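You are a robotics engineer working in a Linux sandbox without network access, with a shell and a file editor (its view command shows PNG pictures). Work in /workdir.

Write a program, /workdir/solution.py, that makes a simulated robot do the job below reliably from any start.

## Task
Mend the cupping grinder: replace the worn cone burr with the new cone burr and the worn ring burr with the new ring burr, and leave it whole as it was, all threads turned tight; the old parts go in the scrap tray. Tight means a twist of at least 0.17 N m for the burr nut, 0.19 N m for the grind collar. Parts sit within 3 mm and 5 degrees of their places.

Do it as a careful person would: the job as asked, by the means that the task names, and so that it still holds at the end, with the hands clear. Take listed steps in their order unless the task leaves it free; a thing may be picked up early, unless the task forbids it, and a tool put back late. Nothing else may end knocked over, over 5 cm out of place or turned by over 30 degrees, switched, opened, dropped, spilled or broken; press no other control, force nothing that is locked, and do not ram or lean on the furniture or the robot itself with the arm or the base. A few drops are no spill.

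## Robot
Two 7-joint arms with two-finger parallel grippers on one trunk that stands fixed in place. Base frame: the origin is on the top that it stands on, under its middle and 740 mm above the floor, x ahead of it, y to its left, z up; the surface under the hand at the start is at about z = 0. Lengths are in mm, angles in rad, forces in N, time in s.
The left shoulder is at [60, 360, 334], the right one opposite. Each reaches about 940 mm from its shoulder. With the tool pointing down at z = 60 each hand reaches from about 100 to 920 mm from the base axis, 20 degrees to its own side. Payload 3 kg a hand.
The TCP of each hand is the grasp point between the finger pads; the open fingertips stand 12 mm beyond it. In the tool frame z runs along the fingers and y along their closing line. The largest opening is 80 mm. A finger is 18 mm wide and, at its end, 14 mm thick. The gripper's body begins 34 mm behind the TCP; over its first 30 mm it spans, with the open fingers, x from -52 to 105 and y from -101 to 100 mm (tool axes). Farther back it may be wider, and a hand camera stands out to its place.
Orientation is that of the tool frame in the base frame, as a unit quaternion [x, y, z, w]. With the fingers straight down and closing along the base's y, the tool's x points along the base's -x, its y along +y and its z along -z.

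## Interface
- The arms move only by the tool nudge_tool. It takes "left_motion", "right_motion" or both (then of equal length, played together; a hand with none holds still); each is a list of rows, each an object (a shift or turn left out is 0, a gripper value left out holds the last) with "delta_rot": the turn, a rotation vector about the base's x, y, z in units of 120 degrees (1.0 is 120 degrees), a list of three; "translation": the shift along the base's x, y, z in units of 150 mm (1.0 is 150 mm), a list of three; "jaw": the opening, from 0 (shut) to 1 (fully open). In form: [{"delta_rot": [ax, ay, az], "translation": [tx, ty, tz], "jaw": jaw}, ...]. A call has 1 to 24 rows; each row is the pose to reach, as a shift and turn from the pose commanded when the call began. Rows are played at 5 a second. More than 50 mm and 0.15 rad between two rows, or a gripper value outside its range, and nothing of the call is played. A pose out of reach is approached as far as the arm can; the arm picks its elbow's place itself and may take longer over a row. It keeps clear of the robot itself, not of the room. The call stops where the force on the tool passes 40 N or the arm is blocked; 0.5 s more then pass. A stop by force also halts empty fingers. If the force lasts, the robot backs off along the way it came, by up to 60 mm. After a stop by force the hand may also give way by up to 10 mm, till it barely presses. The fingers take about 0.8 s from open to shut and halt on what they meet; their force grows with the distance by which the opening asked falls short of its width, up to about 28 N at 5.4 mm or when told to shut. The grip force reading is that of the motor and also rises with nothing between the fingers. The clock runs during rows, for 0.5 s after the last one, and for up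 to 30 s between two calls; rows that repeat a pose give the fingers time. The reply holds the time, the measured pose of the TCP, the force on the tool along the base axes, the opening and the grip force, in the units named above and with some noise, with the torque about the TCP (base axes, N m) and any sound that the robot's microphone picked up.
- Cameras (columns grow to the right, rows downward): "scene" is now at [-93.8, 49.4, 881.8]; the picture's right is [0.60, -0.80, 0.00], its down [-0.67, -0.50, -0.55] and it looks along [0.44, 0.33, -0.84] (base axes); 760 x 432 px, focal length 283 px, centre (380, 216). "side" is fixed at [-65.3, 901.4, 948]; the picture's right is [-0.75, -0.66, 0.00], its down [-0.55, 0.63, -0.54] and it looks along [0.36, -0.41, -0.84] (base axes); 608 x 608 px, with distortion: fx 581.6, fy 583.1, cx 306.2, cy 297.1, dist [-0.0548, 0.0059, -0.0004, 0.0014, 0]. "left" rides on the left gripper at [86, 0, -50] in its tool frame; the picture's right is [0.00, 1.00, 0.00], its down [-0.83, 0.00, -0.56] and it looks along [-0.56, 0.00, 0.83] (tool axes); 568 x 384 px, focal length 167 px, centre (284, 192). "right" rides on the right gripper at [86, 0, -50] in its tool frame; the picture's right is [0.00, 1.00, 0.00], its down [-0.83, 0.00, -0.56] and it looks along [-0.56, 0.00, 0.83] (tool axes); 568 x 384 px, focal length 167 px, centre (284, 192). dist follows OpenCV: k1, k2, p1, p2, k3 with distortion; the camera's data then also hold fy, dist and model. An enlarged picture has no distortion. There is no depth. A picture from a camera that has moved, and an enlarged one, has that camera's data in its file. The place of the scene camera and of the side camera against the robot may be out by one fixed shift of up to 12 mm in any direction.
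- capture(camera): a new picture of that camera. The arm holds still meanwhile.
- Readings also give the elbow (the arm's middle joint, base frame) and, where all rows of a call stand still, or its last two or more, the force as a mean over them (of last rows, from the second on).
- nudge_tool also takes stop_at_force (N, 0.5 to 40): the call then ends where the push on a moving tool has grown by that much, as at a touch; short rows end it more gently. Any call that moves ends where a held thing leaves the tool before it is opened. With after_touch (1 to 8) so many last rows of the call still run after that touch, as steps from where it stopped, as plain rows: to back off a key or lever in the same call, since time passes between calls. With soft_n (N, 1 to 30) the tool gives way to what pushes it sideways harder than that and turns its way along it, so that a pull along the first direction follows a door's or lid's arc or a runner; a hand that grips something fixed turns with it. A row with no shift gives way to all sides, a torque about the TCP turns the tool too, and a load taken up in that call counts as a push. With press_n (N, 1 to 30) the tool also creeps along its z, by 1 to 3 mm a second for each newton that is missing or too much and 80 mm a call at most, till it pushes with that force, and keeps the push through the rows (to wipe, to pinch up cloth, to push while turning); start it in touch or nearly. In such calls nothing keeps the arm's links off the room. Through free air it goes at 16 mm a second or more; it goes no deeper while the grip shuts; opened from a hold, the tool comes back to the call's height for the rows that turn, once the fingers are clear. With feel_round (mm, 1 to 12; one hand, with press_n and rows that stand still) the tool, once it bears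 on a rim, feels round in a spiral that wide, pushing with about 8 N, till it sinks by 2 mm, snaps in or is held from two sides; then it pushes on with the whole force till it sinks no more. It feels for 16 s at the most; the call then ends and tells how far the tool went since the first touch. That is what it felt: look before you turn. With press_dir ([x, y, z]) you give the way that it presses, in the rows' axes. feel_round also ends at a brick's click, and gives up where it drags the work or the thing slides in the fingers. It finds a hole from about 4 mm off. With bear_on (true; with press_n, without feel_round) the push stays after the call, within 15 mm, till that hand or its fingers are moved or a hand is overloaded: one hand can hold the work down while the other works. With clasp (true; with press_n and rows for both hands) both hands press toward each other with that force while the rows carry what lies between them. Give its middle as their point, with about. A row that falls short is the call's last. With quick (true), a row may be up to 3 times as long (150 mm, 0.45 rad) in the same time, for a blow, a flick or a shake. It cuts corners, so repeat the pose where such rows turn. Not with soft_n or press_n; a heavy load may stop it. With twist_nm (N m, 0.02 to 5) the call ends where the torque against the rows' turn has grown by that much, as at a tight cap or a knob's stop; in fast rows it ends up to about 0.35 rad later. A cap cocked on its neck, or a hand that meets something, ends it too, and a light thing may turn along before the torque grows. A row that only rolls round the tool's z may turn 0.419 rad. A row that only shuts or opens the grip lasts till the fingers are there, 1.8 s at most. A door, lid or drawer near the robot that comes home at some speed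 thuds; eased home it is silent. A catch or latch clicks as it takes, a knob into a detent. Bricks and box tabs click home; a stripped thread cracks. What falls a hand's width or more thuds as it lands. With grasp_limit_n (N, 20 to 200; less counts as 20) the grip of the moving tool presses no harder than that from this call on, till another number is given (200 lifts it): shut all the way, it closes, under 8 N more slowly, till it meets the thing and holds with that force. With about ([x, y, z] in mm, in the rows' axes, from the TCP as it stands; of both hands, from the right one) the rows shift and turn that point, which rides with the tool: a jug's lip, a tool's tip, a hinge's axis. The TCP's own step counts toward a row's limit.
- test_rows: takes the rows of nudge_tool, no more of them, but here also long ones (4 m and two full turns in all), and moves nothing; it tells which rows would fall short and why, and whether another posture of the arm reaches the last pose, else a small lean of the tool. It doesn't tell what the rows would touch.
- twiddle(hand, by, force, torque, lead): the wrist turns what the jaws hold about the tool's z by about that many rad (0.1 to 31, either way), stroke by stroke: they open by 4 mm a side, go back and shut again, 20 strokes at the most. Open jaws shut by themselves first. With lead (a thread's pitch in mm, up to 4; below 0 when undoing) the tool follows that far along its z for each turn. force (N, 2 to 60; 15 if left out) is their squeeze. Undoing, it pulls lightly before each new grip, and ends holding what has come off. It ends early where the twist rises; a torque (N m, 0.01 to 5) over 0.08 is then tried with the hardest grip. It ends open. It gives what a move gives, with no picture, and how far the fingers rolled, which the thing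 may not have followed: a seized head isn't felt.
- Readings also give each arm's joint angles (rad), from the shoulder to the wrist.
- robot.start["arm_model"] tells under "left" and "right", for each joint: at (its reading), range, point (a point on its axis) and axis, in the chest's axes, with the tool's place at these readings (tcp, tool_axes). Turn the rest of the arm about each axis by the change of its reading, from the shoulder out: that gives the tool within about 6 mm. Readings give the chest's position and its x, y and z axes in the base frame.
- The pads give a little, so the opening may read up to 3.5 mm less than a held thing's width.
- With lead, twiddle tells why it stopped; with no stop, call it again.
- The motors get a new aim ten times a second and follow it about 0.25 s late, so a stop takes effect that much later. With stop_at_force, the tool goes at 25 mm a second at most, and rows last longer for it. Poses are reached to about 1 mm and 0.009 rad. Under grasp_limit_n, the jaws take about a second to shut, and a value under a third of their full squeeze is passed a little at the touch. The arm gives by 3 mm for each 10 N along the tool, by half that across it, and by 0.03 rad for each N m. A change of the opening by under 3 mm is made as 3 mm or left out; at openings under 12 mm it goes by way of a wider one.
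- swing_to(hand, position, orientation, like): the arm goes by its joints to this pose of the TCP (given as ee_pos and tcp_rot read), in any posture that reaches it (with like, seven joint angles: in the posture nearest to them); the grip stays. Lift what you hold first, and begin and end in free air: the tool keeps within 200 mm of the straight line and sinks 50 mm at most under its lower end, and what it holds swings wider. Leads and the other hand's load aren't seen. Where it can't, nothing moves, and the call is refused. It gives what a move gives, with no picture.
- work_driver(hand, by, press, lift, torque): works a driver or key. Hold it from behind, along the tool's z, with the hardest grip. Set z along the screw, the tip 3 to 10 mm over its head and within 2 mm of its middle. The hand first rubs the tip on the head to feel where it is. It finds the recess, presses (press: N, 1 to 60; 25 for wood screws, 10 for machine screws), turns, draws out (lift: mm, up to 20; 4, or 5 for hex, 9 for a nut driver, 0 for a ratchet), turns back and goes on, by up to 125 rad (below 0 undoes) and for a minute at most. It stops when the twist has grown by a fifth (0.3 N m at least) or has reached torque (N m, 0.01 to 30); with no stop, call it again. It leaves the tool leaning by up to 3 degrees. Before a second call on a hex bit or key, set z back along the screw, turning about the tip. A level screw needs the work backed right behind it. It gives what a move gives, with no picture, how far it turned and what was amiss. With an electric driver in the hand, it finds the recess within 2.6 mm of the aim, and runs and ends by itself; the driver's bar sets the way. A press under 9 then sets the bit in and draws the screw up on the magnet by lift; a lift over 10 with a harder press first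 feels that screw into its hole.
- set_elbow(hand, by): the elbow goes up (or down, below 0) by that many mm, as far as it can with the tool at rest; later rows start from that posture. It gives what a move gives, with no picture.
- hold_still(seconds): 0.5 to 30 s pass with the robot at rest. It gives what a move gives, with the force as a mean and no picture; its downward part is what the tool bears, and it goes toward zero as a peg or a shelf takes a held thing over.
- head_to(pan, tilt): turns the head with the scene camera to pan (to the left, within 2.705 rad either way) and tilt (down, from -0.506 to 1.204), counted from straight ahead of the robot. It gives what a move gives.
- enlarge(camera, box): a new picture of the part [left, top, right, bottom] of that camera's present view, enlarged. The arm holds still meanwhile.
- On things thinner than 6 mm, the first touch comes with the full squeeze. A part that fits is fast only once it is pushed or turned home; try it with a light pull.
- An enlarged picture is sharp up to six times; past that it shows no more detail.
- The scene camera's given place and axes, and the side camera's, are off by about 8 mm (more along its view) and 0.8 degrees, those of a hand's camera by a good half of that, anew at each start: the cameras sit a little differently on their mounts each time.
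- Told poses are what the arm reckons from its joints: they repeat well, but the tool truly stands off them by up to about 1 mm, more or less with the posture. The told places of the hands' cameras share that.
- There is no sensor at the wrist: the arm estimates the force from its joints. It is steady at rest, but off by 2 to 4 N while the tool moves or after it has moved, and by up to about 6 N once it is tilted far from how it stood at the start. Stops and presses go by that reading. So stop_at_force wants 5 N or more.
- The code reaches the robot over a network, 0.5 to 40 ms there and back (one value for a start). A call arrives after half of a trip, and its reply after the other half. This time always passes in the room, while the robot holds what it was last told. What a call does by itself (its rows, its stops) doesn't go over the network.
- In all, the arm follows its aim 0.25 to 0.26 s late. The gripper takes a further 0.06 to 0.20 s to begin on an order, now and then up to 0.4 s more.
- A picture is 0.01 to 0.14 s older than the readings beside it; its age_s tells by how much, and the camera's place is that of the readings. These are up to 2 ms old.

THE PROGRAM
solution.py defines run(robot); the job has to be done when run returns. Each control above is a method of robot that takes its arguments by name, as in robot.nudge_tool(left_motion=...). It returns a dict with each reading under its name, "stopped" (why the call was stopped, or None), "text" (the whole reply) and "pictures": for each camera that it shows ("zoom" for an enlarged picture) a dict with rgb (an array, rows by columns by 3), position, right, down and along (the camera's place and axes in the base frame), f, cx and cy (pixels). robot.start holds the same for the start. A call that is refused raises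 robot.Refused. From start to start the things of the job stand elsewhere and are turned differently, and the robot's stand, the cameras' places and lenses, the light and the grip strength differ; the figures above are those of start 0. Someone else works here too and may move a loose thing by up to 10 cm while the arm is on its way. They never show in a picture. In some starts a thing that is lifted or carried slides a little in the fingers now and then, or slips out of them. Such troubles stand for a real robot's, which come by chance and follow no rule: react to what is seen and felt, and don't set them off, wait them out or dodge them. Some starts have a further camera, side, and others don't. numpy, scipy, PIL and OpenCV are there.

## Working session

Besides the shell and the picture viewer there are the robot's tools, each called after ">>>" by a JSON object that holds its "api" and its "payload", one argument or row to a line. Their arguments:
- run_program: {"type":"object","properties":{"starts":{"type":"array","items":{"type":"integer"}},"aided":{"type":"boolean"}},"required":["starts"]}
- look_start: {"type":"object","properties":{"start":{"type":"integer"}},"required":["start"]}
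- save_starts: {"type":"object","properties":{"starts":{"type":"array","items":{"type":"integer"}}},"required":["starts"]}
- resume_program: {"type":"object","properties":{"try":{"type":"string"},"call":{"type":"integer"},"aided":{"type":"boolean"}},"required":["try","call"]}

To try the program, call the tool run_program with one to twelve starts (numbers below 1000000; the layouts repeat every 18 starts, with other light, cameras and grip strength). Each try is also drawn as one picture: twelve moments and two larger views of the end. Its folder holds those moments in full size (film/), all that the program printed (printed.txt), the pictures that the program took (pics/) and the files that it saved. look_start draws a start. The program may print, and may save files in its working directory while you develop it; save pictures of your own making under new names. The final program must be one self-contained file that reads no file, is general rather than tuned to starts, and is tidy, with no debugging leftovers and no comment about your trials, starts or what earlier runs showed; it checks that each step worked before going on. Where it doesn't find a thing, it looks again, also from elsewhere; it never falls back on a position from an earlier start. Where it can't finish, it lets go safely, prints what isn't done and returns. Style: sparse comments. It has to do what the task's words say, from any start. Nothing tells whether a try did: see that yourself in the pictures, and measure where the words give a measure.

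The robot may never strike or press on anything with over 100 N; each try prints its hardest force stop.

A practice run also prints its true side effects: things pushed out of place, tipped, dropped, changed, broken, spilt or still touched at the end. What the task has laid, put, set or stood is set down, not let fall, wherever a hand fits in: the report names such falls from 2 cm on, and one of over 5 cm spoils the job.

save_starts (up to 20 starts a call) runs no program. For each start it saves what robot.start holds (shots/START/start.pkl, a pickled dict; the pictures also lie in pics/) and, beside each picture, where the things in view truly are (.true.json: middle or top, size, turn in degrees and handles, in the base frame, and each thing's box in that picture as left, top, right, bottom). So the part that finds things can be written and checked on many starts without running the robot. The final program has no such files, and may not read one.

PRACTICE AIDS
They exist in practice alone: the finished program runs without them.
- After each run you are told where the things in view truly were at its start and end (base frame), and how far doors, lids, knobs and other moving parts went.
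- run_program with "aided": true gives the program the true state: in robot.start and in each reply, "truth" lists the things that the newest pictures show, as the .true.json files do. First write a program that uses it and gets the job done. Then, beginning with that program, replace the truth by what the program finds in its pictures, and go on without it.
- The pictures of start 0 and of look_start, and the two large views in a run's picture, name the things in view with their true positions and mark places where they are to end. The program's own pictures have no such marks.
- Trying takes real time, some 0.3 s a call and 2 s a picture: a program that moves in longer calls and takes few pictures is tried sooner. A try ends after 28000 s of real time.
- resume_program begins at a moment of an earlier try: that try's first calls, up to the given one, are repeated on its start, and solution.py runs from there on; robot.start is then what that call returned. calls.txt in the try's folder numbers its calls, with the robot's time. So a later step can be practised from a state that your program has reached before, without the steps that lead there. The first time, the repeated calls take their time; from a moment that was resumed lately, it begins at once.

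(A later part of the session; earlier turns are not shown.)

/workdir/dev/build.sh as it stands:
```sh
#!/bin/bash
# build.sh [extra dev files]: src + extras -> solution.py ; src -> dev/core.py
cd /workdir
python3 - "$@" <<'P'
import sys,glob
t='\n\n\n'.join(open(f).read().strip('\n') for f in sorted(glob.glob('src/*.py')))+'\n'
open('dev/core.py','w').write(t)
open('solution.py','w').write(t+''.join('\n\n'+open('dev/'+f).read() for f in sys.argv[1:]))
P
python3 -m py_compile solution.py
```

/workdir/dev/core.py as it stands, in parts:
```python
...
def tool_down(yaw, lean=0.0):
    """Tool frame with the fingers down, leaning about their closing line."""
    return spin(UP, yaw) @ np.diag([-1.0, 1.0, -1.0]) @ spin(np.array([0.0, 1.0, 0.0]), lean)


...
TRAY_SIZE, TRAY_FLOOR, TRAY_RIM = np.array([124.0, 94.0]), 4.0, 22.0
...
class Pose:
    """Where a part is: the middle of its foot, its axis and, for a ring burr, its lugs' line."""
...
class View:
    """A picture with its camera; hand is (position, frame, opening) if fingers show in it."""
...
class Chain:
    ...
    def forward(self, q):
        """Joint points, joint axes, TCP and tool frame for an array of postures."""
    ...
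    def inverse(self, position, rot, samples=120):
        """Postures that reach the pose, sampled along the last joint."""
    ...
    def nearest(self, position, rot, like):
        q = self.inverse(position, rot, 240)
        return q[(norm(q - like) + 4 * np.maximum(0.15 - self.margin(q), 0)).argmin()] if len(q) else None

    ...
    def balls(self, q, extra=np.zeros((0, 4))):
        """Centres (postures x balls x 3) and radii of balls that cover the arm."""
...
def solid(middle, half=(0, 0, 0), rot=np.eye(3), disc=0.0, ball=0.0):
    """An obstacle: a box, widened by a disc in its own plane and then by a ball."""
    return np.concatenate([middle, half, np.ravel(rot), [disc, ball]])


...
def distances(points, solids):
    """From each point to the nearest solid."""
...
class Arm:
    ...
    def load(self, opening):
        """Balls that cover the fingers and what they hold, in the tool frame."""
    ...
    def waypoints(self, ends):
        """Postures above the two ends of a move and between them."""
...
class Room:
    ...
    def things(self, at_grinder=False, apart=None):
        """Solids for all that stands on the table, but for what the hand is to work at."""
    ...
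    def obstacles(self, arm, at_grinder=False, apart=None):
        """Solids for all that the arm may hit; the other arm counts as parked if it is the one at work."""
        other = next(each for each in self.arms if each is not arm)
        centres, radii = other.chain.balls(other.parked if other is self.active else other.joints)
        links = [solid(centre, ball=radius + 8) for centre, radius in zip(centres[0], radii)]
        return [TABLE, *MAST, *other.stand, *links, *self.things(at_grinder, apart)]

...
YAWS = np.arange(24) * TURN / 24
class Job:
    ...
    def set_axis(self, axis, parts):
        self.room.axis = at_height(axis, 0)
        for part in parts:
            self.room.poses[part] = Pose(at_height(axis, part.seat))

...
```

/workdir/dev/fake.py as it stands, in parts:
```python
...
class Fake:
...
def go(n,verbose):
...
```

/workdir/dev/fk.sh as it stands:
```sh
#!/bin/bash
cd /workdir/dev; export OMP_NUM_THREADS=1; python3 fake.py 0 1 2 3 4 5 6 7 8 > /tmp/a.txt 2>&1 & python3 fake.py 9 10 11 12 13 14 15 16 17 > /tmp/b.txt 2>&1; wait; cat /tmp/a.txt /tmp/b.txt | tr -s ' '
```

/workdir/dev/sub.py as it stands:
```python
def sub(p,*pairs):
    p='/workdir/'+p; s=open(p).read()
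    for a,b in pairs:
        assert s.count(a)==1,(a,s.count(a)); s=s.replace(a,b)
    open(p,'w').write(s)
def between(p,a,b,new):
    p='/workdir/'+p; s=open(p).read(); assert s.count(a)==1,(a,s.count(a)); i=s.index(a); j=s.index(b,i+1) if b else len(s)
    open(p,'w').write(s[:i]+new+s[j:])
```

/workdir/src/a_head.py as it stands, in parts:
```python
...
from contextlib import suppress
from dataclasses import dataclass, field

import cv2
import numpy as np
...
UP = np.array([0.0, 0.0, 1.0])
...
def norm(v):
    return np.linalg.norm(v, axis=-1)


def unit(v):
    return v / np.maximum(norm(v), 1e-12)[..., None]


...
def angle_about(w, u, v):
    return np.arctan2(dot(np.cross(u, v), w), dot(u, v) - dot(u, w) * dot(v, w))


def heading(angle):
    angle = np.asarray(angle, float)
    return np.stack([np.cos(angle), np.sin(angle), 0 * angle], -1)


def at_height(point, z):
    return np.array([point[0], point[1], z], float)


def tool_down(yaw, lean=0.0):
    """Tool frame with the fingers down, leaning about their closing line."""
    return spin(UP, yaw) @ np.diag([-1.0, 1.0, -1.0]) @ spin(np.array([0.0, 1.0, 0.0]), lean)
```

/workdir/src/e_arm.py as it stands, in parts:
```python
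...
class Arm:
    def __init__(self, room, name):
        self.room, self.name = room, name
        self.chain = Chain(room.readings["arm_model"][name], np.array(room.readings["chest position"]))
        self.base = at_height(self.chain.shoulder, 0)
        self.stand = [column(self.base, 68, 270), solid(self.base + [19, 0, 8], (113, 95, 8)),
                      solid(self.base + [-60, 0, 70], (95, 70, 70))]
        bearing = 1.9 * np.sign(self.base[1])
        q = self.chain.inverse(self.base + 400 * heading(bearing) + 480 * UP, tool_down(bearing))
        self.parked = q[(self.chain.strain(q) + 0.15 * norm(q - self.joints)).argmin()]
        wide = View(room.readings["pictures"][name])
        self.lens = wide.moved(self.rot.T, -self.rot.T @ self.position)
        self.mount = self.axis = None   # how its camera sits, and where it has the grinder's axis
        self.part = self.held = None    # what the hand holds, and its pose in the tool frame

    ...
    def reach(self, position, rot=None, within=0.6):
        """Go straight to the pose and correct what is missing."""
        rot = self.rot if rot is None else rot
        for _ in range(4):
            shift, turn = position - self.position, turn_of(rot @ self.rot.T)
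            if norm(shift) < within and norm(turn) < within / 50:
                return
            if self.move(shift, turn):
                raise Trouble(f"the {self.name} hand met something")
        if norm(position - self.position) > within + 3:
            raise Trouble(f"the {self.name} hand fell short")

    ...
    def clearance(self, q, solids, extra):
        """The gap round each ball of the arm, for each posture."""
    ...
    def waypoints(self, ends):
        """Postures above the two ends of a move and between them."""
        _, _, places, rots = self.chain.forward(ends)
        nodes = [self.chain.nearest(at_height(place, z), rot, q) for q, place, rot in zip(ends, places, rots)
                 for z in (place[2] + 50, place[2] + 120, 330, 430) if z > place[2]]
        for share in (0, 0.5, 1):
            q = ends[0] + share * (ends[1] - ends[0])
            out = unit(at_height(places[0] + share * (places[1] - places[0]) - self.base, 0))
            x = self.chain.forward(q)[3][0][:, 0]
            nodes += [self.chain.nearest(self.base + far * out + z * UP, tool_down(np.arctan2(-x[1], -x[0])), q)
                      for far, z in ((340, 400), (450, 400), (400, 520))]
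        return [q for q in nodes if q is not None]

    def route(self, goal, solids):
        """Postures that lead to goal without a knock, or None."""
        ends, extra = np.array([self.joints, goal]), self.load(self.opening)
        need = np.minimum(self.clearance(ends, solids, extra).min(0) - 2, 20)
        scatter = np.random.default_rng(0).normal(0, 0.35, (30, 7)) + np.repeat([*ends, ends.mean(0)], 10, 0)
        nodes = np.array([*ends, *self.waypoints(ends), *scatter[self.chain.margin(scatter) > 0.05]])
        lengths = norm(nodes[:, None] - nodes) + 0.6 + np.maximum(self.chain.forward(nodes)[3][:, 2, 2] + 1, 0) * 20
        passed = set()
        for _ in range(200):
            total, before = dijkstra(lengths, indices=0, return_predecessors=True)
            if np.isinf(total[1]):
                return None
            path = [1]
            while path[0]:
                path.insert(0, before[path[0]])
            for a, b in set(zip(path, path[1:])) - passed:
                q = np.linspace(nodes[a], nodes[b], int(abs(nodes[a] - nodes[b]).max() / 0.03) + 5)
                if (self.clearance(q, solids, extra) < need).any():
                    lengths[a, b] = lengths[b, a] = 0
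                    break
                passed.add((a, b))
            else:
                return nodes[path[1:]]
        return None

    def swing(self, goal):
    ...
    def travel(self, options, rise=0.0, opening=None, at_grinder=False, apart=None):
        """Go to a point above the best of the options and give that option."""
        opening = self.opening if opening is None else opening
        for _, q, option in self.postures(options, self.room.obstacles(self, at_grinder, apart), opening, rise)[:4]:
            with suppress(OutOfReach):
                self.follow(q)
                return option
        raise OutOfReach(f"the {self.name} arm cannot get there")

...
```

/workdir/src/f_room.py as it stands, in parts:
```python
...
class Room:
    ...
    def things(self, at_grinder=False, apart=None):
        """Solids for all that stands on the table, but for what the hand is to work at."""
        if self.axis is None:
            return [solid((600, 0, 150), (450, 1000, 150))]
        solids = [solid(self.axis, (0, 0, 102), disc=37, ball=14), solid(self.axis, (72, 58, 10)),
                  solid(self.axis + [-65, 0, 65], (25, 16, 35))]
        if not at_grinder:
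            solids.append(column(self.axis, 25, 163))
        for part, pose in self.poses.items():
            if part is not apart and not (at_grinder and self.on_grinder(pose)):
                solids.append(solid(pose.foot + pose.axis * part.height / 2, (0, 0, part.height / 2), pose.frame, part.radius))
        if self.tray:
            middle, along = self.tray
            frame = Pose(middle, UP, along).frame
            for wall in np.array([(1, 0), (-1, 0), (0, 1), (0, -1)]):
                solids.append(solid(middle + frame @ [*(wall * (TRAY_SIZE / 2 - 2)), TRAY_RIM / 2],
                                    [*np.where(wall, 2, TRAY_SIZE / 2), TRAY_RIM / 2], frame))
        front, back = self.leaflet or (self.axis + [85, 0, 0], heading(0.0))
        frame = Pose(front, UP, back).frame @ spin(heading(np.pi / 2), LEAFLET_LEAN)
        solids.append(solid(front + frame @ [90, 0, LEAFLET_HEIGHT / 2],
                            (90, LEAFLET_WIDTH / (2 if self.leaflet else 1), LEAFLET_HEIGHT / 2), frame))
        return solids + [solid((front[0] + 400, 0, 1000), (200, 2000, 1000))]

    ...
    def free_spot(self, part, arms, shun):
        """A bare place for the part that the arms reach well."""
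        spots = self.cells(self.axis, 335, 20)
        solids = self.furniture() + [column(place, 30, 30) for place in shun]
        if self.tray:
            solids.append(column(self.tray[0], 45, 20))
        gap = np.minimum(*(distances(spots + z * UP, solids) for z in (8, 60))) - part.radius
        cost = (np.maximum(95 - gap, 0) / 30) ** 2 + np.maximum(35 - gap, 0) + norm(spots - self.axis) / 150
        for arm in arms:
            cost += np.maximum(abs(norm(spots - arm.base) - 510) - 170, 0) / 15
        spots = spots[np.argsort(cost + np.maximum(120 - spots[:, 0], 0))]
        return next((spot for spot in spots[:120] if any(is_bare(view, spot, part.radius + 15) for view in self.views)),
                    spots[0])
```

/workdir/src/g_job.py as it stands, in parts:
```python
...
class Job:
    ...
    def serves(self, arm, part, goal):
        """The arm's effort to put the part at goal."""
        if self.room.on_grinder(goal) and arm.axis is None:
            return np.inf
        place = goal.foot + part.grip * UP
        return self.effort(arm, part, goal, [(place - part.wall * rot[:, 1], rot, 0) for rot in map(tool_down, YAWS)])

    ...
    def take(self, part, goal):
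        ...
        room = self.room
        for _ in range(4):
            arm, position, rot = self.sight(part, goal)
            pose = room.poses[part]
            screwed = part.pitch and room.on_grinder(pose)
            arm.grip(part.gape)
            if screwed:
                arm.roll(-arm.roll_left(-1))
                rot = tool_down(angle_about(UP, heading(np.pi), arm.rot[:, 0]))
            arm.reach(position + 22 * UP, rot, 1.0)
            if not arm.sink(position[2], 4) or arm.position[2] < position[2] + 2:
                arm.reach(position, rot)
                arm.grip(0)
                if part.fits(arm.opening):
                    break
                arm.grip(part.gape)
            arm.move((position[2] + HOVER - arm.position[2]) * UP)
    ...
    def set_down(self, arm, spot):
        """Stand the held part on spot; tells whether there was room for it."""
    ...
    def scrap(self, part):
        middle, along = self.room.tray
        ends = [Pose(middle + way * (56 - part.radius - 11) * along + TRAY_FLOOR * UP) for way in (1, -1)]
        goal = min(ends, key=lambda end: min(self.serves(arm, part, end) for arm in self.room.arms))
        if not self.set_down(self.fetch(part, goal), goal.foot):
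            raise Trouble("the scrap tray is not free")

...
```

```bash
cd /workdir/dev; python3 - <<'E'
from sub import *
sub('src/e_arm.py',("bearing = 1.9 *","bearing = 2.0 *"),("self.base + 400 * heading(bearing) + 480 * UP","self.base + 470 * heading(bearing) + 500 * UP"),
("        lengths = norm(","        nodes = nodes[(self.clearance(nodes, solids, extra) > need).all(1)]\n        lengths = norm("),
("        for _ in range(200):\n            total","        while True:\n            total"),
("                return nodes[path[1:]]\n        return None\n","                return nodes[path[1:]]\n"))
sub('src/g_job.py',("""        ends = [Pose(middle + way * (56 - part.radius - 11) * along + TRAY_FLOOR * UP) for way in (1, -1)]
        goal = min(ends, key=lambda end: min(self.serves(arm, part, end) for arm in self.room.arms))
""","""        frame, free = Pose(middle, UP, along).frame, np.maximum(TRAY_SIZE / 2 - part.radius - 18, 0)
        spots = [middle + frame @ [*(free * way), TRAY_FLOOR] for way in product((1, -1), (0, 1, -1))]
        spots = [Pose(spot) for spot in spots if distances(spot + 10 * UP, self.room.things()) > part.radius + 6]
        goal = min(spots, key=lambda spot: min(self.serves(arm, part, spot) for arm in self.room.arms))
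"""))
sub('src/a_head.py',("from dataclasses import dataclass, field\n","from dataclasses import dataclass, field\nfrom itertools import product\n"))
E
./build.sh; ./fk.sh
```

```text
0 OK t=569 calls=374 swings=69 cpu=23 survey t=28 views=7 lid:l [336 720] hopper:r [496 100] collar:l [456 640] ring:l [333 187] nut:l [456 540] cone:l [311 235] cone:l nut:l ring:l collar:l hopper:l lid:l
1 OK t=612 calls=397 swings=92 cpu=25 survey t=56 views=5 lid:r [ 446 -190] hopper:r [ 326 -110] collar:r [166 110] ring:l [ 218 -201] nut:l [186 -70] cone:l [ 252 -242] cone:r nut:rF ring:r collar:r hopper:r lid:r
2 OK t=639 calls=409 swings=92 cpu=33 survey t=55 views=4 lid:r [326 250] hopper:r [186 -70] collar:r [166 110] ring:r [ 301 -209] nut:r [326 -70] cone:r [ 296 -157] cone:r nut:r ring:rL [226 190] ring:r collar:r hopper:l lid:lF
3 OK t=613 calls=391 swings=89 cpu=28 survey t=56 views=3 lid:r [286 310] hopper:r [186 -90] collar:r [ 426 -210] ring:r [ 299 -165] nut:r [326 -70] cone:r [ 282 -215] cone:r nut:r ring:r collar:r hopper:l lid:lF
4 OK t=567 calls=384 swings=79 cpu=26 survey t=55 views=6 lid:r [216 -60] hopper:r [ 536 -180] collar:r [396 -60] ring:r [ 351 -178] nut:r [196 180] cone:r [ 329 -226] cone:r nut:r ring:r collar:r hopper:r lid:r
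5 OK t=617 calls=410 swings=91 cpu=29 survey t=55 views=6 lid:r [256 -80] hopper:r [ 536 -160] collar:r [416 -60] ring:r [ 382 -218] nut:r [356 240] cone:r [ 405 -265] cone:r nut:r ring:lLF [396 260] ring:r collar:r hopper:r lid:r
6 OK t=585 calls=384 swings=80 cpu=26 survey t=54 views=5 lid:l [396 300] hopper:l [ 356 -160] collar:l [336 180] ring:l [ 210 -180] nut:l [196 -60] cone:l [ 229 -230] cone:lF nut:l ring:l collar:r hopper:r lid:r
7 OK t=595 calls=394 swings=85 cpu=25 survey t=55 views=10 lid:r [ 416 -140] hopper:r [216 -40] collar:r [276 240] ring:r [ 227 -193] nut:r [196 160] cone:l [ 217 -245] cone:lF nut:r ring:r collar:r hopper:r lid:r
8 Trouble('no hand gets a good hold of the worn cone burr') t=348 calls=266 swings=52 cpu=17 survey t=56 views=5 lid:r [ 306 -110] hopper:r [426 230] collar:r [166 150] ring:l [ 203 -231] nut:l [186 -70] cone:l [ 366 -210] cone:l [ 366 -210] cone:l [ 366 -210] cone:l [ 366 -210]
9 OK t=575 calls=375 swings=75 cpu=24 survey t=54 views=2 lid:l [356 160] hopper:l [ 416 -220] collar:l [476 220] ring:l [ 291 -173] nut:l [216 -60] cone:l [ 283 -225] cone:lF nut:l ring:l collar:l hopper:l lid:l
10 OK t=565 calls=371 swings=70 cpu=26 survey t=54 views=1 lid:l [ 416 -300] hopper:l [ 436 -140] collar:l [ 156 -160] ring:l [ 321 -163] nut:l [216 -80] cone:l [ 341 -211] cone:l nut:l ring:lF collar:l hopper:l lid:l
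11 OK t=609 calls=409 swings=84 cpu=29 survey t=60 views=12 lid:r [236 20] hopper:r [156 160] collar:r [356 60] ring:r [407 -54] nut:r [ 276 -100] cone:r [ 412 -106] cone:lF nut:l ring:lLF [416 400] ring:l collar:r hopper:r lid:r
12 OK t=574 calls=380 swings=77 cpu=25 survey t=54 views=4 lid:r [316 160] hopper:r [ 376 -140] collar:r [276 280] ring:l [ 270 -265] nut:l [ 216 -120] cone:l [ 302 -224] cone:l nut:l ring:r collar:r hopper:r lid:r
13 OutOfReach('the right arm has no way there') t=174 calls=129 swings=35 cpu=8 survey t=59 views=10 lid:r [ 256 -110] hopper:r [256 190] collar:r [136 190]
14 OK t=581 calls=379 swings=78 cpu=24 survey t=55 views=2 lid:r [416 210] hopper:r [256 -90] collar:r [396 -90] ring:l [ 342 -209] nut:l [496 330] cone:l [ 374 -250] cone:lF nut:l ring:lF collar:l hopper:l lid:l
15 OK t=611 calls=408 swings=87 cpu=28 survey t=54 views=7 lid:r [356 260] hopper:r [216 -40] collar:r [396 -60] ring:r [ 284 -221] nut:r [196 160] cone:r [ 292 -169] cone:r nut:r ring:lLF [516 320] ring:l collar:l hopper:l lid:lF
16 Trouble('no hand gets a good hold of the new cone burr') t=407 calls=295 swings=64 cpu=20 survey t=43 views=8 lid:r [126 170] hopper:r [326 30] collar:r [226 30] ring:r [253 166] nut:r [146 70] cone:r [243 114] cone:lF [386 470] cone:l [386 470] cone:l [386 470] cone:l [386 470]
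17 OK t=589 calls=397 swings=84 cpu=27 survey t=60 views=13 lid:r [306 -10] hopper:r [186 30] collar:r [ 366 -170] ring:r [ 238 -174] nut:r [326 270] cone:r [ 257 -124] cone:r nut:r ring:r collar:r hopper:r lid:r
```

```bash
cd /workdir/dev; cat > t_dbg.py <<'E'
from fake import *
import fake
n=8
F=Fake(n); J=Job(F); R=J.room; F.room=R
J.set_axis(F.G,()); R.leaflet=F.leaf; R.tray=F.tray
L,Rr=R.arms; R.active=Rr
S=R.obstacles(L)
for yaw in YAWS[::2]:
    q=L.chain.inverse(np.array([174,-275,28.5]),tool_down(yaw))
    if not len(q): print(yaw,'noik'); continue
    g=L.clearance(q,S,L.load(26)[:4]); i=g.min(1).argmax(); b=g[i].argmin()
    c,r=L.chain.balls(q[i],L.load(26)[:4]); d=[distances(c[0,b],[s]) for s in S]
    print(round(yaw,2),round(g[i].min(),1),'ball',b,c[0,b],'solid',np.argmin(d),S[np.argmin(d)][:3])
E
python3 t_dbg.py
cat > t_dbg2.py <<'E'
from fake import *
import fake
o=Arm.route
def route(self,goal,solids):
    r=o(self,goal,solids)
    if r is None:
        ends=np.array([self.joints,goal]); extra=self.load(self.opening); g=self.clearance(ends,solids,extra); print('ends',ends,g.min(1),g.argmin(1))
        W=np.array(self.waypoints(ends)); g=self.clearance(W,solids,extra); print(np.c_[W,self.chain.forward(W)[2],g.min(1),g.argmin(1)])
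        for w in W:
            g=self.clearance(np.linspace(w,goal,50),solids,extra); h=self.clearance(np.linspace(w,ends[0],50),solids,extra); print(round(g.min()),np.unravel_index(g.argmin(),g.shape),round(h.min()),np.unravel_index(h.argmin(),h.shape))
    return r
Arm.route=route
fake.go(13,False)
E
python3 t_dbg2.py 2>&1 | sed 's/np.int64//g'
```

```text
0.0 -8.0 ball 29 [  81.  -275.    94.6] solid 6 [   0.1 -360.    70. ]
0.52 -23.0 ball 29 [  93.4 -321.5   94.5] solid 4 [  60.1 -360.   135. ]
1.05 -23.0 ball 29 [ 127.5 -355.5   94.6] solid 4 [  60.1 -360.   135. ]
1.57 -9.0 ball 25 [  94.  -275.    83.5] solid 6 [   0.1 -360.    70. ]
2.09 -24.0 ball 25 [ 104.7 -315.    83.5] solid 4 [  60.1 -360.   135. ]
2.62 -16.4 ball 25 [ 134.  -344.3   83.5] solid 4 [  60.1 -360.   135. ]
3.14 -2.4 ball 35 [ 174.  -275.   273.5] solid 7 [ 132.  -356.1  334.1]
3.67 -2.4 ball 35 [ 174.  -275.   273.5] solid 7 [ 132.  -356.1  334.1]
4.19 -2.4 ball 35 [ 174.  -275.   273.5] solid 7 [ 132.  -356.1  334.1]
4.71 -9.0 ball 15 [  94.  -275.    83.5] solid 6 [   0.1 -360.    70. ]
5.24 -24.0 ball 15 [ 104.7 -315.    83.5] solid 4 [  60.1 -360.   135. ]
5.76 -16.4 ball 15 [ 134.  -344.2   83.5] solid 4 [  60.1 -360.   135. ]
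ends [[ 1.2  0.4  0.2  2.2 -0.2  0.5 -2.4]
 [-1.5 -0.3 -0.4  1.9 -0.1  1.5  0.1]] [ 19.4 213.1] [15  4]
[[   1.2    0.3    0.2    2.2   -0.1    0.6   -2.4  136.   190.   133.    19.3   10. ]
 [   1.2    0.2    0.2    2.2   -0.1    0.8   -2.5  136.   190.   203.    14.4   10. ]
 [   1.6    0.    -0.2    2.     0.     1.1   -2.5  136.   190.   330.    -7.6   32. ]
 [   1.2   -0.     0.2    1.8    0.     1.3   -2.5  136.   190.   430.   -35.7   32. ]
 [  -1.5   -0.3   -0.4    1.8   -0.1    1.6    0.1 -135.6 -787.4  550.   221.3    4. ]
 [  -1.5   -0.2   -0.4    1.5   -0.1    1.8    0.1 -135.6 -787.4  620.   240.5    4. ]
 [   1.4   -0.7    0.     2.5    0.     1.3   -2.5  106.5  -23.2  400.    43.7   12. ]
 [   1.3   -0.3    0.1    2.3    0.     1.2   -2.5  121.6   85.8  400.    15.2   12. ]
 [   1.4   -0.5    0.1    2.1    0.     1.6   -2.5  114.8   36.2  520.    27.9   12. ]
 [   1.1   -1.2    0.8    2.5    0.8    1.7    0.6 -177.3 -116.6  400.    74.1   35. ]
 [   1.    -0.9    1.     2.2    0.7    1.5    0.8 -254.1  -37.8  400.    96.6   32. ]
 [   0.8   -1.1    0.8    2.     0.7    1.9    0.6 -219.2  -73.6  520.    28.2   35. ]
 [  -1.6   -0.7   -0.3    2.5   -0.2    1.3    0.2  -81.5 -669.2  400.   103.8    6. ]
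 [  -1.5   -0.4   -0.4    2.3   -0.2    1.2    0.1 -127.2 -769.2  400.   197.9    4. ]
 [  -1.6   -0.5   -0.3    2.1   -0.2    1.6    0.2 -106.4 -723.7  520.   167.6    6. ]]
-48 ((17), (14)) 19 ((45), (15))
-48 ((18), (14)) 14 ((0), (10))
-46 ((15), (35)) -8 ((0), (32))
-46 ((16), (35)) -36 ((0), (32))
213 ((49), (4)) -52 ((27), (13))
213 ((49), (4)) -52 ((25), (13))
-9 ((21), (15)) 6 ((15), (12))
-25 ((16), (32)) 11 ((12), (11))
-25 ((19), (32)) 17 ((22), (32))
-25 ((6), (31)) -50 ((23), (12))
-50 ((8), (12)) -52 ((16), (13))
-76 ((5), (35)) -57 ((9), (35))
104 ((0), (6)) -46 ((27), (35))
198 ((0), (4)) -48 ((27), (14))
168 ((0), (6)) -48 ((26), (14))
13 OutOfReach('the right arm has no way there') t=174 calls=129 swings=35 cpu=9 survey t=59 views=10 lid:r [ 256 -110] hopper:r [256 190] collar:r [136 190]
```

```bash
cd /workdir/dev; python3 - <<'E'
from sub import *
between('src/e_arm.py',"        bearing = 2.0","        wide = View(","        self.parked = np.array([2.0 * np.sign(self.base[1]), -0.25, 0, 1.95, 0, 1.44, -0.8])\n")
between('src/e_arm.py',"        for share in (0, 0.5, 1):","        return [q for q in nodes",'''        between = np.linspace(*ends, 4)
        for q, place, rot in zip(between, *self.chain.forward(between)[2:]):
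            out = unit(at_height(place - self.base, 0))
            nodes += [self.chain.nearest(self.base + far * out + z * UP, tool_down(yaw_of(rot)), q)
                      for far, z in ((340, 400), (450, 400), (400, 520))]
''')
sub('src/a_head.py',('''np.array([0.0, 1.0, 0.0]), lean)
''','''np.array([0.0, 1.0, 0.0]), lean)


def yaw_of(rot):
    return np.arctan2(-rot[0, 1], rot[1, 1])
'''))
sub('src/g_job.py',("rot = tool_down(angle_about(UP, heading(np.pi), arm.rot[:, 0]))","rot = tool_down(yaw_of(arm.rot))"),("tool_down(angle_about(UP, heading(np.pi), arm.rot[:, 0]))","tool_down(yaw_of(arm.rot))"),
("""            with suppress(OutOfReach):
                if self.set_down(arm, spot):""","""            with suppress(OutOfReach):
                if all(self.serves(each, arm.part, Pose(spot)) < 4 for each in takers) and self.set_down(arm, spot):"""),
("""        for _ in range(4):
            spot =""","""        for _ in range(10):
            spot ="""))
sub('src/f_room.py',("cost += np.maximum(abs(norm(spots - arm.base) - 510) - 170, 0) / 15","cost += (np.maximum(abs(norm(spots - arm.base) - 510) - 170, 0) / 20) ** 2"))
E
./build.sh; ./fk.sh
```

```text
0 OutOfReach('the left arm has no way there') t=0 calls=0 swings=0 cpu=0 
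1 OutOfReach('the left arm has no way there') t=0 calls=0 swings=0 cpu=0 
2 OutOfReach('the left arm has no way there') t=0 calls=0 swings=0 cpu=0 
3 OutOfReach('the left arm has no way there') t=0 calls=0 swings=0 cpu=0 
4 OutOfReach('the left arm has no way there') t=0 calls=0 swings=0 cpu=0 
5 OutOfReach('the left arm has no way there') t=0 calls=0 swings=0 cpu=0 
6 OutOfReach('the left arm has no way there') t=0 calls=0 swings=0 cpu=1 
7 OutOfReach('the left arm has no way there') t=0 calls=0 swings=0 cpu=0 
8 OutOfReach('the left arm has no way there') t=0 calls=0 swings=0 cpu=0 
9 OutOfReach('the left arm has no way there') t=0 calls=0 swings=0 cpu=1 
10 OutOfReach('the left arm has no way there') t=0 calls=0 swings=0 cpu=0 
11 OutOfReach('the left arm has no way there') t=0 calls=0 swings=0 cpu=0 
12 OutOfReach('the left arm has no way there') t=0 calls=0 swings=0 cpu=1 
13 OutOfReach('the left arm has no way there') t=0 calls=0 swings=0 cpu=0 
14 OutOfReach('the left arm has no way there') t=0 calls=0 swings=0 cpu=0 
15 OutOfReach('the left arm has no way there') t=0 calls=0 swings=0 cpu=0 
16 OutOfReach('the left arm has no way there') t=0 calls=0 swings=0 cpu=0 
17 OutOfReach('the left arm has no way there') t=0 calls=0 swings=0 cpu=0 
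```

```bash
cd /workdir/dev; python3 - <<'E'
from sub import *
sub('src/e_arm.py',("np.array([2.0 * np.sign(self.base[1]), -0.25,","np.array([2.0 * np.sign(self.base[1] * self.chain.axes[0, 2]), -0.25,"))
E
./build.sh; python3 -c "
from fake import *
F=Fake(0); J=Job(F)
for a in J.room.arms: print(a.parked,a.chain.axes[0],a.chain.forward(a.parked)[2:])
"; ./fk.sh
```

```text
[-2.  -0.2  0.   1.9  0.   1.4 -0.8] [ 0.  0. -1.] (array([[-140.3,  797.8,  486.2]]), array([[[-0.4, -0.9, -0. ],
        [-0.9,  0.4,  0. ],
        [-0. ,  0. , -1. ]]]))
[-2.  -0.2  0.   1.9  0.   1.4 -0.8] [0. 0. 1.] (array([[-140.4, -797.9,  486. ]]), array([[[-0.4,  0.9, -0. ],
        [ 0.9,  0.4, -0. ],
        [-0. , -0. , -1. ]]]))
0 OutOfReach('the left arm has no way there') t=0 calls=0 swings=0 cpu=1 
1 OutOfReach('the left arm has no way there') t=0 calls=0 swings=0 cpu=1 
2 OutOfReach('the left arm has no way there') t=0 calls=0 swings=0 cpu=1 
3 OutOfReach('the left arm has no way there') t=0 calls=0 swings=0 cpu=1 
4 OutOfReach('the left arm has no way there') t=0 calls=0 swings=0 cpu=1 
5 OutOfReach('the left arm has no way there') t=0 calls=0 swings=0 cpu=1 
6 OutOfReach('the left arm has no way there') t=0 calls=0 swings=0 cpu=1 
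7 OutOfReach('the left arm has no way there') t=0 calls=0 swings=0 cpu=1 
8 OutOfReach('the left arm has no way there') t=0 calls=0 swings=0 cpu=1 
9 OutOfReach('the left arm has no way there') t=0 calls=0 swings=0 cpu=1 
10 OutOfReach('the left arm has no way there') t=0 calls=0 swings=0 cpu=1 
11 OutOfReach('the left arm has no way there') t=0 calls=0 swings=0 cpu=1 
12 OutOfReach('the left arm has no way there') t=0 calls=0 swings=0 cpu=1 
13 OutOfReach('the left arm has no way there') t=0 calls=0 swings=0 cpu=1 
14 OutOfReach('the left arm has no way there') t=0 calls=0 swings=0 cpu=1 
15 OutOfReach('the left arm has no way there') t=0 calls=0 swings=0 cpu=1 
16 OutOfReach('the left arm has no way there') t=0 calls=0 swings=0 cpu=1 
17 OutOfReach('the left arm has no way there') t=0 calls=0 swings=0 cpu=1 
```

```bash
cd /workdir/dev; sed -i 's/fake.go(13/fake.go(7/' t_dbg2.py; python3 t_dbg2.py 2>&1 | sed 's/np.int64//g' | head -40; grep -n "def route" -A28 core.py
```

```text
ends [[-0.  -0.5  0.1  2.2  0.   1.4  0.1]
 [-2.  -0.2  0.   1.9  0.   1.4 -0.8]] [ 38.2 -15.9] [1 1]
[[   0.    -0.5    0.1    2.1    0.     1.5    0.1  470.2  322.   501.4   37.6    0. ]
 [   0.    -0.4    0.1    1.9    0.     1.7    0.1  470.2  322.   571.4   38.3    0. ]
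 [  -2.    -0.2   -0.     1.8   -0.     1.6   -0.8 -140.5  797.9  536.3  -16.2    1. ]
 [  -2.    -0.2   -0.     1.5   -0.     1.8   -0.8 -140.5  797.9  606.3  -16.3    1. ]
 [  -0.    -0.7    0.1    2.5    0.1    1.3    0.   398.5  328.6  400.    38.1    1. ]
 [  -0.    -0.3    0.1    2.3    0.     1.2    0.1  508.   318.5  400.    37.8    1. ]
 [   0.    -0.5    0.1    2.1    0.     1.6    0.1  458.2  323.1  520.    37.3    0. ]
 [  -0.7   -0.7    0.1    2.5    0.     1.3   -0.2  339.6  553.3  400.    -1.7    1. ]
 [  -0.7   -0.3    0.1    2.3    0.     1.2   -0.2  430.1  615.8  400.    -0.9    1. ]
 [  -0.6   -0.5    0.     2.1    0.     1.6   -0.2  389.   587.4  520.    -0.3    1. ]
 [  -1.3   -0.7    0.     2.5    0.     1.3   -0.5  150.1  687.8  400.   -18.2    1. ]
 [  -1.3   -0.3    0.     2.3    0.     1.2   -0.5  179.3  793.9  400.   -18.3    1. ]
 [  -1.3   -0.5    0.     2.1    0.     1.6   -0.5  166.   745.7  520.   -18.3    1. ]
 [  -2.    -0.7   -0.     2.5   -0.     1.3   -0.8  -81.6  669.2  400.   -16.     1. ]
 [  -2.    -0.3   -0.     2.3   -0.     1.2   -0.8 -127.4  769.2  400.   -16.1    1. ]
 [  -2.    -0.5   -0.     2.1   -0.     1.6   -0.8 -106.6  723.7  520.   -16.1    1. ]]
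-19 ((39), (1)) 38 ((0), (0))
-19 ((38), (1)) 38 ((49), (1))
-16 ((0), (1)) -19 ((10), (1))
-16 ((0), (1)) -19 ((10), (1))
-19 ((38), (1)) 38 ((0), (1))
-19 ((38), (1)) 38 ((0), (1))
-19 ((39), (1)) 37 ((0), (0))
-19 ((33), (1)) -2 ((0), (1))
-19 ((33), (1)) -1 ((0), (1))
-19 ((33), (1)) 0 ((0), (1))
-19 ((18), (1)) -18 ((0), (1))
-19 ((18), (1)) -18 ((0), (1))
-19 ((18), (1)) -18 ((0), (1))
-16 ((0), (1)) -19 ((10), (1))
-16 ((0), (1)) -19 ((10), (1))
-16 ((0), (1)) -19 ((10), (1))
7 OutOfReach('the left arm has no way there') t=0 calls=0 swings=0 cpu=1 
708:    def route(self, goal, solids):
709-        """Postures that lead to goal without a knock, or None."""
710-        ends, extra = np.array([self.joints, goal]), self.load(self.opening)
711-        need = np.minimum(self.clearance(ends, solids, extra).min(0) - 2, 20)
712-        scatter = np.random.default_rng(0).normal(0, 0.35, (30, 7)) + np.repeat([*ends, ends.mean(0)], 10, 0)
713-        nodes = np.array([*ends, *self.waypoints(ends), *scatter[self.chain.margin(scatter) > 0.05]])
714-        nodes = nodes[(self.clearance(nodes, solids, extra) > need).all(1)]
715-        lengths = norm(nodes[:, None] - nodes) + 0.6 + np.maximum(self.chain.forward(nodes)[3][:, 2, 2] + 1, 0) * 20
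716-        passed = set()
717-        while True:
718-            total, before = dijkstra(lengths, indices=0, return_predecessors=True)
719-            if np.isinf(total[1]):
720-                return None
721-            path = [1]
722-            while path[0]:
723-                path.insert(0, before[path[0]])
724-            for a, b in set(zip(path, path[1:])) - passed:
725-                q = np.linspace(nodes[a], nodes[b], int(abs(nodes[a] - nodes[b]).max() / 0.03) + 5)
726-                if (self.clearance(q, solids, extra) < need).any():
727-                    lengths[a, b] = lengths[b, a] = 0
728-                    break
729-                passed.add((a, b))
730-            else:
731-                return nodes[path[1:]]
732-
733-    def swing(self, goal):
734-        """Go by the joints, in pieces that keep the tool near a straight line."""
735-        start = self.joints
736-        _, _, places, rots = self.chain.forward(np.linspace(start, goal, 20))
```

```bash
cd /workdir/dev; python3 - <<'E'
from sub import *
sub('src/f_room.py',("solid((600, 0, 150), (450, 1000, 150))","solid((660, 0, 150), (450, 1000, 150))"))
E
./build.sh; ./fk.sh
```

```text
0 OK t=584 calls=382 swings=77 cpu=22 survey t=30 views=7 lid:l [336 720] hopper:r [496 100] collar:l [456 640] ring:l [333 187] nut:l [456 540] cone:l [311 235] cone:l nut:l ring:l collar:l hopper:l lid:l
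1 OK t=620 calls=395 swings=91 cpu=27 survey t=59 views=5 lid:r [ 446 -190] hopper:r [ 326 -110] collar:r [166 110] ring:l [ 218 -201] nut:l [186 -70] cone:l [ 252 -242] cone:r nut:rF ring:r collar:r hopper:r lid:r
2 OK t=634 calls=405 swings=88 cpu=34 survey t=59 views=4 lid:r [326 270] hopper:r [186 -70] collar:r [166 110] ring:r [ 301 -209] nut:r [326 -70] cone:r [ 296 -157] cone:r nut:r ring:rL [226 190] ring:r collar:r hopper:r lid:r
3 OutOfReach('the left arm cannot get there') t=596 calls=379 swings=83 cpu=30 survey t=59 views=3 lid:r [286 310] hopper:r [186 -70] collar:r [ 426 -210] ring:r [ 284 -208] nut:r [326 -70] cone:r [ 301 -158] cone:r nut:r ring:r collar:r hopper:l lid:lF
4 OK t=570 calls=383 swings=78 cpu=27 survey t=58 views=6 lid:r [216 -60] hopper:r [ 536 -180] collar:r [396 -60] ring:r [ 351 -178] nut:r [196 180] cone:r [ 329 -226] cone:r nut:r ring:r collar:r hopper:r lid:r
5 OK t=619 calls=409 swings=90 cpu=33 survey t=58 views=6 lid:r [256 -80] hopper:r [ 536 -160] collar:r [416 -60] ring:r [ 382 -218] nut:r [356 240] cone:r [ 405 -265] cone:r nut:r ring:lLF [396 260] ring:r collar:r hopper:r lid:r
6 OK t=587 calls=384 swings=79 cpu=27 survey t=57 views=5 lid:l [376 260] hopper:l [ 356 -160] collar:l [216 -60] ring:l [ 210 -180] nut:l [336 160] cone:l [ 229 -230] cone:lF nut:l ring:l collar:l hopper:l lid:l
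7 OK t=599 calls=394 swings=85 cpu=25 survey t=58 views=10 lid:r [ 416 -140] hopper:r [216 -40] collar:r [276 240] ring:r [ 212 -193] nut:r [196 160] cone:l [ 217 -245] cone:lF nut:r ring:r collar:r hopper:r lid:r
8 OK t=594 calls=383 swings=79 cpu=27 survey t=59 views=5 lid:r [ 306 -110] hopper:r [426 230] collar:r [166 150] ring:l [ 203 -231] nut:l [186 -70] cone:l [ 174 -274] cone:r nut:rF ring:r collar:r hopper:r lid:r
9 OK t=579 calls=375 swings=75 cpu=23 survey t=57 views=2 lid:l [356 160] hopper:l [ 416 -220] collar:l [476 220] ring:l [ 291 -173] nut:l [216 -60] cone:l [ 283 -225] cone:lF nut:l ring:l collar:l hopper:l lid:l
10 OK t=569 calls=370 swings=69 cpu=26 survey t=58 views=1 lid:l [ 416 -300] hopper:l [ 436 -140] collar:l [ 236 -220] ring:l [ 321 -163] nut:l [216 -80] cone:l [ 341 -211] cone:l nut:l ring:lF collar:l hopper:l lid:l
11 OK t=616 calls=412 swings=87 cpu=30 survey t=64 views=12 lid:r [236 20] hopper:r [156 160] collar:r [356 60] ring:r [407 -54] nut:r [ 276 -100] cone:r [ 412 -106] cone:lF nut:l ring:lLF [396 380] ring:l collar:r hopper:r lid:r
12 OK t=576 calls=376 swings=72 cpu=28 survey t=57 views=4 lid:r [316 160] hopper:r [ 376 -140] collar:r [276 280] ring:r [ 270 -265] nut:r [196 80] cone:r [ 302 -224] cone:r nut:r ring:r collar:r hopper:r lid:r
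13 OutOfReach('the right arm has no way there') t=177 calls=129 swings=35 cpu=9 survey t=62 views=10 lid:r [ 256 -110] hopper:r [256 190] collar:r [136 190]
14 OK t=595 calls=384 swings=82 cpu=26 survey t=58 views=2 lid:r [416 210] hopper:r [256 -90] collar:r [396 -90] ring:l [ 369 -244] nut:l [496 330] cone:l [ 337 -203] cone:lF nut:l ring:lF collar:l hopper:l lid:l
15 OK t=616 calls=408 swings=87 cpu=32 survey t=58 views=7 lid:r [356 260] hopper:r [216 -40] collar:r [396 -60] ring:r [ 284 -221] nut:r [196 160] cone:r [ 292 -169] cone:r nut:r ring:lLF [516 320] ring:l collar:l hopper:l lid:lF
16 OutOfReach('the right arm cannot get there') t=83 calls=51 swings=29 cpu=11 survey t=78 views=13
17 OK t=590 calls=394 swings=81 cpu=28 survey t=64 views=13 lid:r [306 -10] hopper:r [186 30] collar:r [ 366 -170] ring:r [ 238 -174] nut:r [326 270] cone:r [ 257 -124] cone:r nut:r ring:r collar:r hopper:r lid:r
```

```bash
cd /workdir/dev; sed -i 's/fake.go(7,False)/fake.go(int(sys.argv[1]),False)/' t_dbg2.py; python3 t_dbg2.py 13 2>&1 | sed 's/np.int64//g' | head -44; python3 t_dbg2.py 3 2>&1 | sed 's/np.int64//g' | head -36; python3 fake.py 16 2>&1 | tail -22 | grep -v "~~~\|\^\^"
```

```text
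ends [[ 1.2  0.4  0.2  2.2 -0.2  0.5 -2.4]
 [-2.  -0.2  0.   1.9  0.   1.4 -0.8]] [ 19.4 238.6] [15  1]
[[   1.2    0.3    0.2    2.2   -0.1    0.6   -2.4  136.   190.   133.    19.3   10. ]
 [   1.2    0.2    0.2    2.2   -0.1    0.8   -2.5  136.   190.   203.    14.4   10. ]
 [   1.6    0.    -0.2    2.     0.     1.1   -2.5  136.   190.   330.     0.6   32. ]
 [   1.2   -0.     0.2    1.8    0.     1.3   -2.5  136.   190.   430.   -25.2   32. ]
 [  -2.    -0.2   -0.     1.8   -0.     1.6   -0.8 -140.3 -797.9  536.1  239.7    1. ]
 [  -2.    -0.2   -0.     1.5   -0.     1.8   -0.8 -140.3 -797.9  606.1  240.1    1. ]
 [   1.4   -0.7    0.     2.5    0.     1.3   -2.5  106.5  -23.2  400.    43.7   12. ]
 [   1.3   -0.3    0.1    2.3    0.     1.2   -2.5  121.6   85.8  400.    15.2   12. ]
 [   1.4   -0.5    0.1    2.1    0.     1.6   -2.5  114.8   36.2  520.    27.9   12. ]
 [   0.2   -0.7    0.     2.5    0.     1.3   -2.   388.  -270.5  400.    71.2   15. ]
 [   0.1   -0.3    0.1    2.3    0.     1.2   -2.   494.1 -241.5  400.   -25.    32. ]
 [   0.2   -0.5    0.1    2.1    0.     1.6   -2.   445.9 -254.7  520.    13.3   15. ]
 [  -0.9   -0.7    0.     2.5    0.     1.3   -1.4  278.1 -620.8  400.   137.4    5. ]
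 [  -0.9   -0.3    0.     2.3    0.     1.2   -1.4  348.7 -705.2  400.   137.3   15. ]
 [  -0.9   -0.5    0.     2.1    0.     1.6   -1.4  316.6 -666.8  520.   169.3   15. ]
 [  -2.    -0.7   -0.     2.5   -0.     1.3   -0.8  -81.4 -669.2  400.   156.1    6. ]
 [  -2.    -0.3   -0.     2.3   -0.     1.2   -0.8 -127.2 -769.2  400.   223.3    6. ]
 [  -2.    -0.5   -0.     2.1   -0.     1.6   -0.8 -106.4 -723.8  520.   197.9    6. ]]
-48 ((16), (14)) 19 ((45), (15))
-48 ((17), (14)) 14 ((0), (10))
-48 ((20), (14)) 0 ((2), (16))
-46 ((15), (35)) -26 ((5), (16))
239 ((49), (1)) -52 ((27), (13))
239 ((49), (1)) -52 ((25), (13))
-17 ((22), (15)) 6 ((15), (12))
-25 ((16), (32)) 11 ((12), (11))
-25 ((19), (32)) 17 ((32), (10))
22 ((9), (15)) 11 ((44), (25))
-25 ((0), (32)) -25 ((0), (32))
-24 ((6), (15)) -23 ((10), (29))
137 ((0), (5)) -25 ((15), (32))
137 ((0), (15)) -46 ((14), (35))
169 ((0), (15)) -46 ((15), (35))
156 ((0), (6)) -46 ((27), (35))
223 ((0), (6)) -48 ((27), (14))
198 ((0), (6)) -48 ((26), (14))
13 OutOfReach('the right arm has no way there') t=177 calls=129 swings=35 cpu=10 survey t=62 views=10 lid:r [ 256 -110] hopper:r [256 190] collar:r [136 190]
ends [[-0.3  0.2  0.7  2.7  2.6 -0.3 -0.2]
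 [ 0.5 -0.4  0.4  2.6  0.2  1.  -0.1]] [15.9 -9.1] [40 40]
[[ -1.2   0.2   1.6   2.7   2.7  -0.4  -0.3 286.1 310.  125.5  57.5  31. ]
 [ -0.6  -1.4   0.6   2.9   0.6   1.6   1.6 286.  310.  330.   30.7   7. ]
 [ -0.8  -1.3   0.5   2.6   0.5   1.8   1.6 286.  310.  430.   -0.3   6. ]
 [  0.5  -0.5   0.4   2.5   0.2   1.1  -0.1 306.   50.  338.5  40.9  40. ]
 [  0.5  -0.5   0.3   2.4   0.2   1.3  -0.1 306.   50.  408.5 110.9  40. ]
 [  0.5  -0.5   0.4   2.5   0.2   1.1  -0.1 306.   50.  330.   32.4  40. ]
 [  0.5  -0.6   0.3   2.3   0.2   1.3  -0.1 306.   50.  430.  132.4  40. ]
 [ -0.9  -1.1   0.8   2.5   0.6   1.6   1.7 391.8 286.6 400.    3.5   6. ]
 [ -1.1  -0.8   1.    2.2   0.7   1.5   1.7 499.2 262.8 400.   -4.6  16. ]
 [ -1.   -0.9   0.8   2.    0.6   1.8   1.7 450.4 273.6 520.   44.2  15. ]
 [ -0.5  -0.9   0.7   2.5   0.5   1.5   1.  372.8 227.4 400.   72.6   6. ]
 [ -0.7  -0.6   0.9   2.2   0.5   1.4   1.1 474.1 184.4 400.   16.9  15. ]
 [ -0.6  -0.7   0.7   2.    0.4   1.7   1.1 428.1 203.9 520.   62.9  15. ]
 [  0.   -0.8   0.5   2.5   0.4   1.4   0.4 310.3 130.2 400.  106.8  40. ]
 [ -0.   -0.5   0.7   2.2   0.3   1.3   0.5 391.4  55.8 400.  108.1  40. ]
 [ -0.   -0.6   0.5   2.1   0.3   1.6   0.5 354.5  89.6 520.  145.5   8. ]
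 [  0.5  -0.7   0.3   2.5   0.2   1.3  -0.1 271.2  93.8 400.  102.9  40. ]
 [  0.5  -0.4   0.4   2.3   0.1   1.2  -0.  339.6   7.7 400.  102.8  40. ]
 [  0.4  -0.5   0.3   2.1   0.2   1.6  -0.1 308.5  46.8 520.  164.2   9. ]]
-47 ((18), (40)) 16 ((49), (40))
-9 ((49), (40)) -48 ((32), (40))
-9 ((49), (40)) -48 ((32), (40))
-9 ((49), (40)) -47 ((34), (40))
-9 ((49), (40)) -48 ((32), (40))
-9 ((49), (40)) -46 ((34), (40))
-9 ((49), (40)) -48 ((31), (40))
-9 ((49), (40)) -48 ((31), (40))
-9 ((49), (40)) -48 ((17), (40))
-9 ((49), (40)) -48 ((17), (40))
-9 ((49), (40)) -48 ((28), (40))
-9 ((49), (40)) -48 ((29), (40))
-9 ((49), (40)) -48 ((23), (40))
-9 ((49), (40)) -48 ((31), (40))
-9 ((49), (40)) -48 ((26), (40))
Traceback (most recent call last):
  File "/workdir/dev/fake.py", line 83, in go
    try: J.work(); res='OK'
  File "/workdir/dev/core.py", line 1259, in work
    (self.scrap if part.colour == "rust" else self.remove)(part)
  File "/workdir/dev/core.py", line 1234, in remove
    arm = self.take(part, None)
  File "/workdir/dev/fake.py", line 75, in g
    r=f(*a,**k); arm=J.room.active
  File "/workdir/dev/core.py", line 1068, in take
    arm, position, rot = self.sight(part, goal)
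  File "/workdir/dev/core.py", line 1050, in sight
    position, rot, _ = arm.travel(self.grasps(part, pose), HOVER, part.gape, room.on_grinder(pose), part)
  File "/workdir/dev/core.py", line 759, in travel
    raise OutOfReach(f"the {self.name} arm cannot get there")
core.OutOfReach: the right arm cannot get there
survey [] t=78 [-1.7 -0.9 -0.   2.8 -0.   1.3 -3.2]
16 OutOfReach('the right arm cannot get there') t=83 calls=51 swings=29 cpu=10 survey t=78 views=13
```

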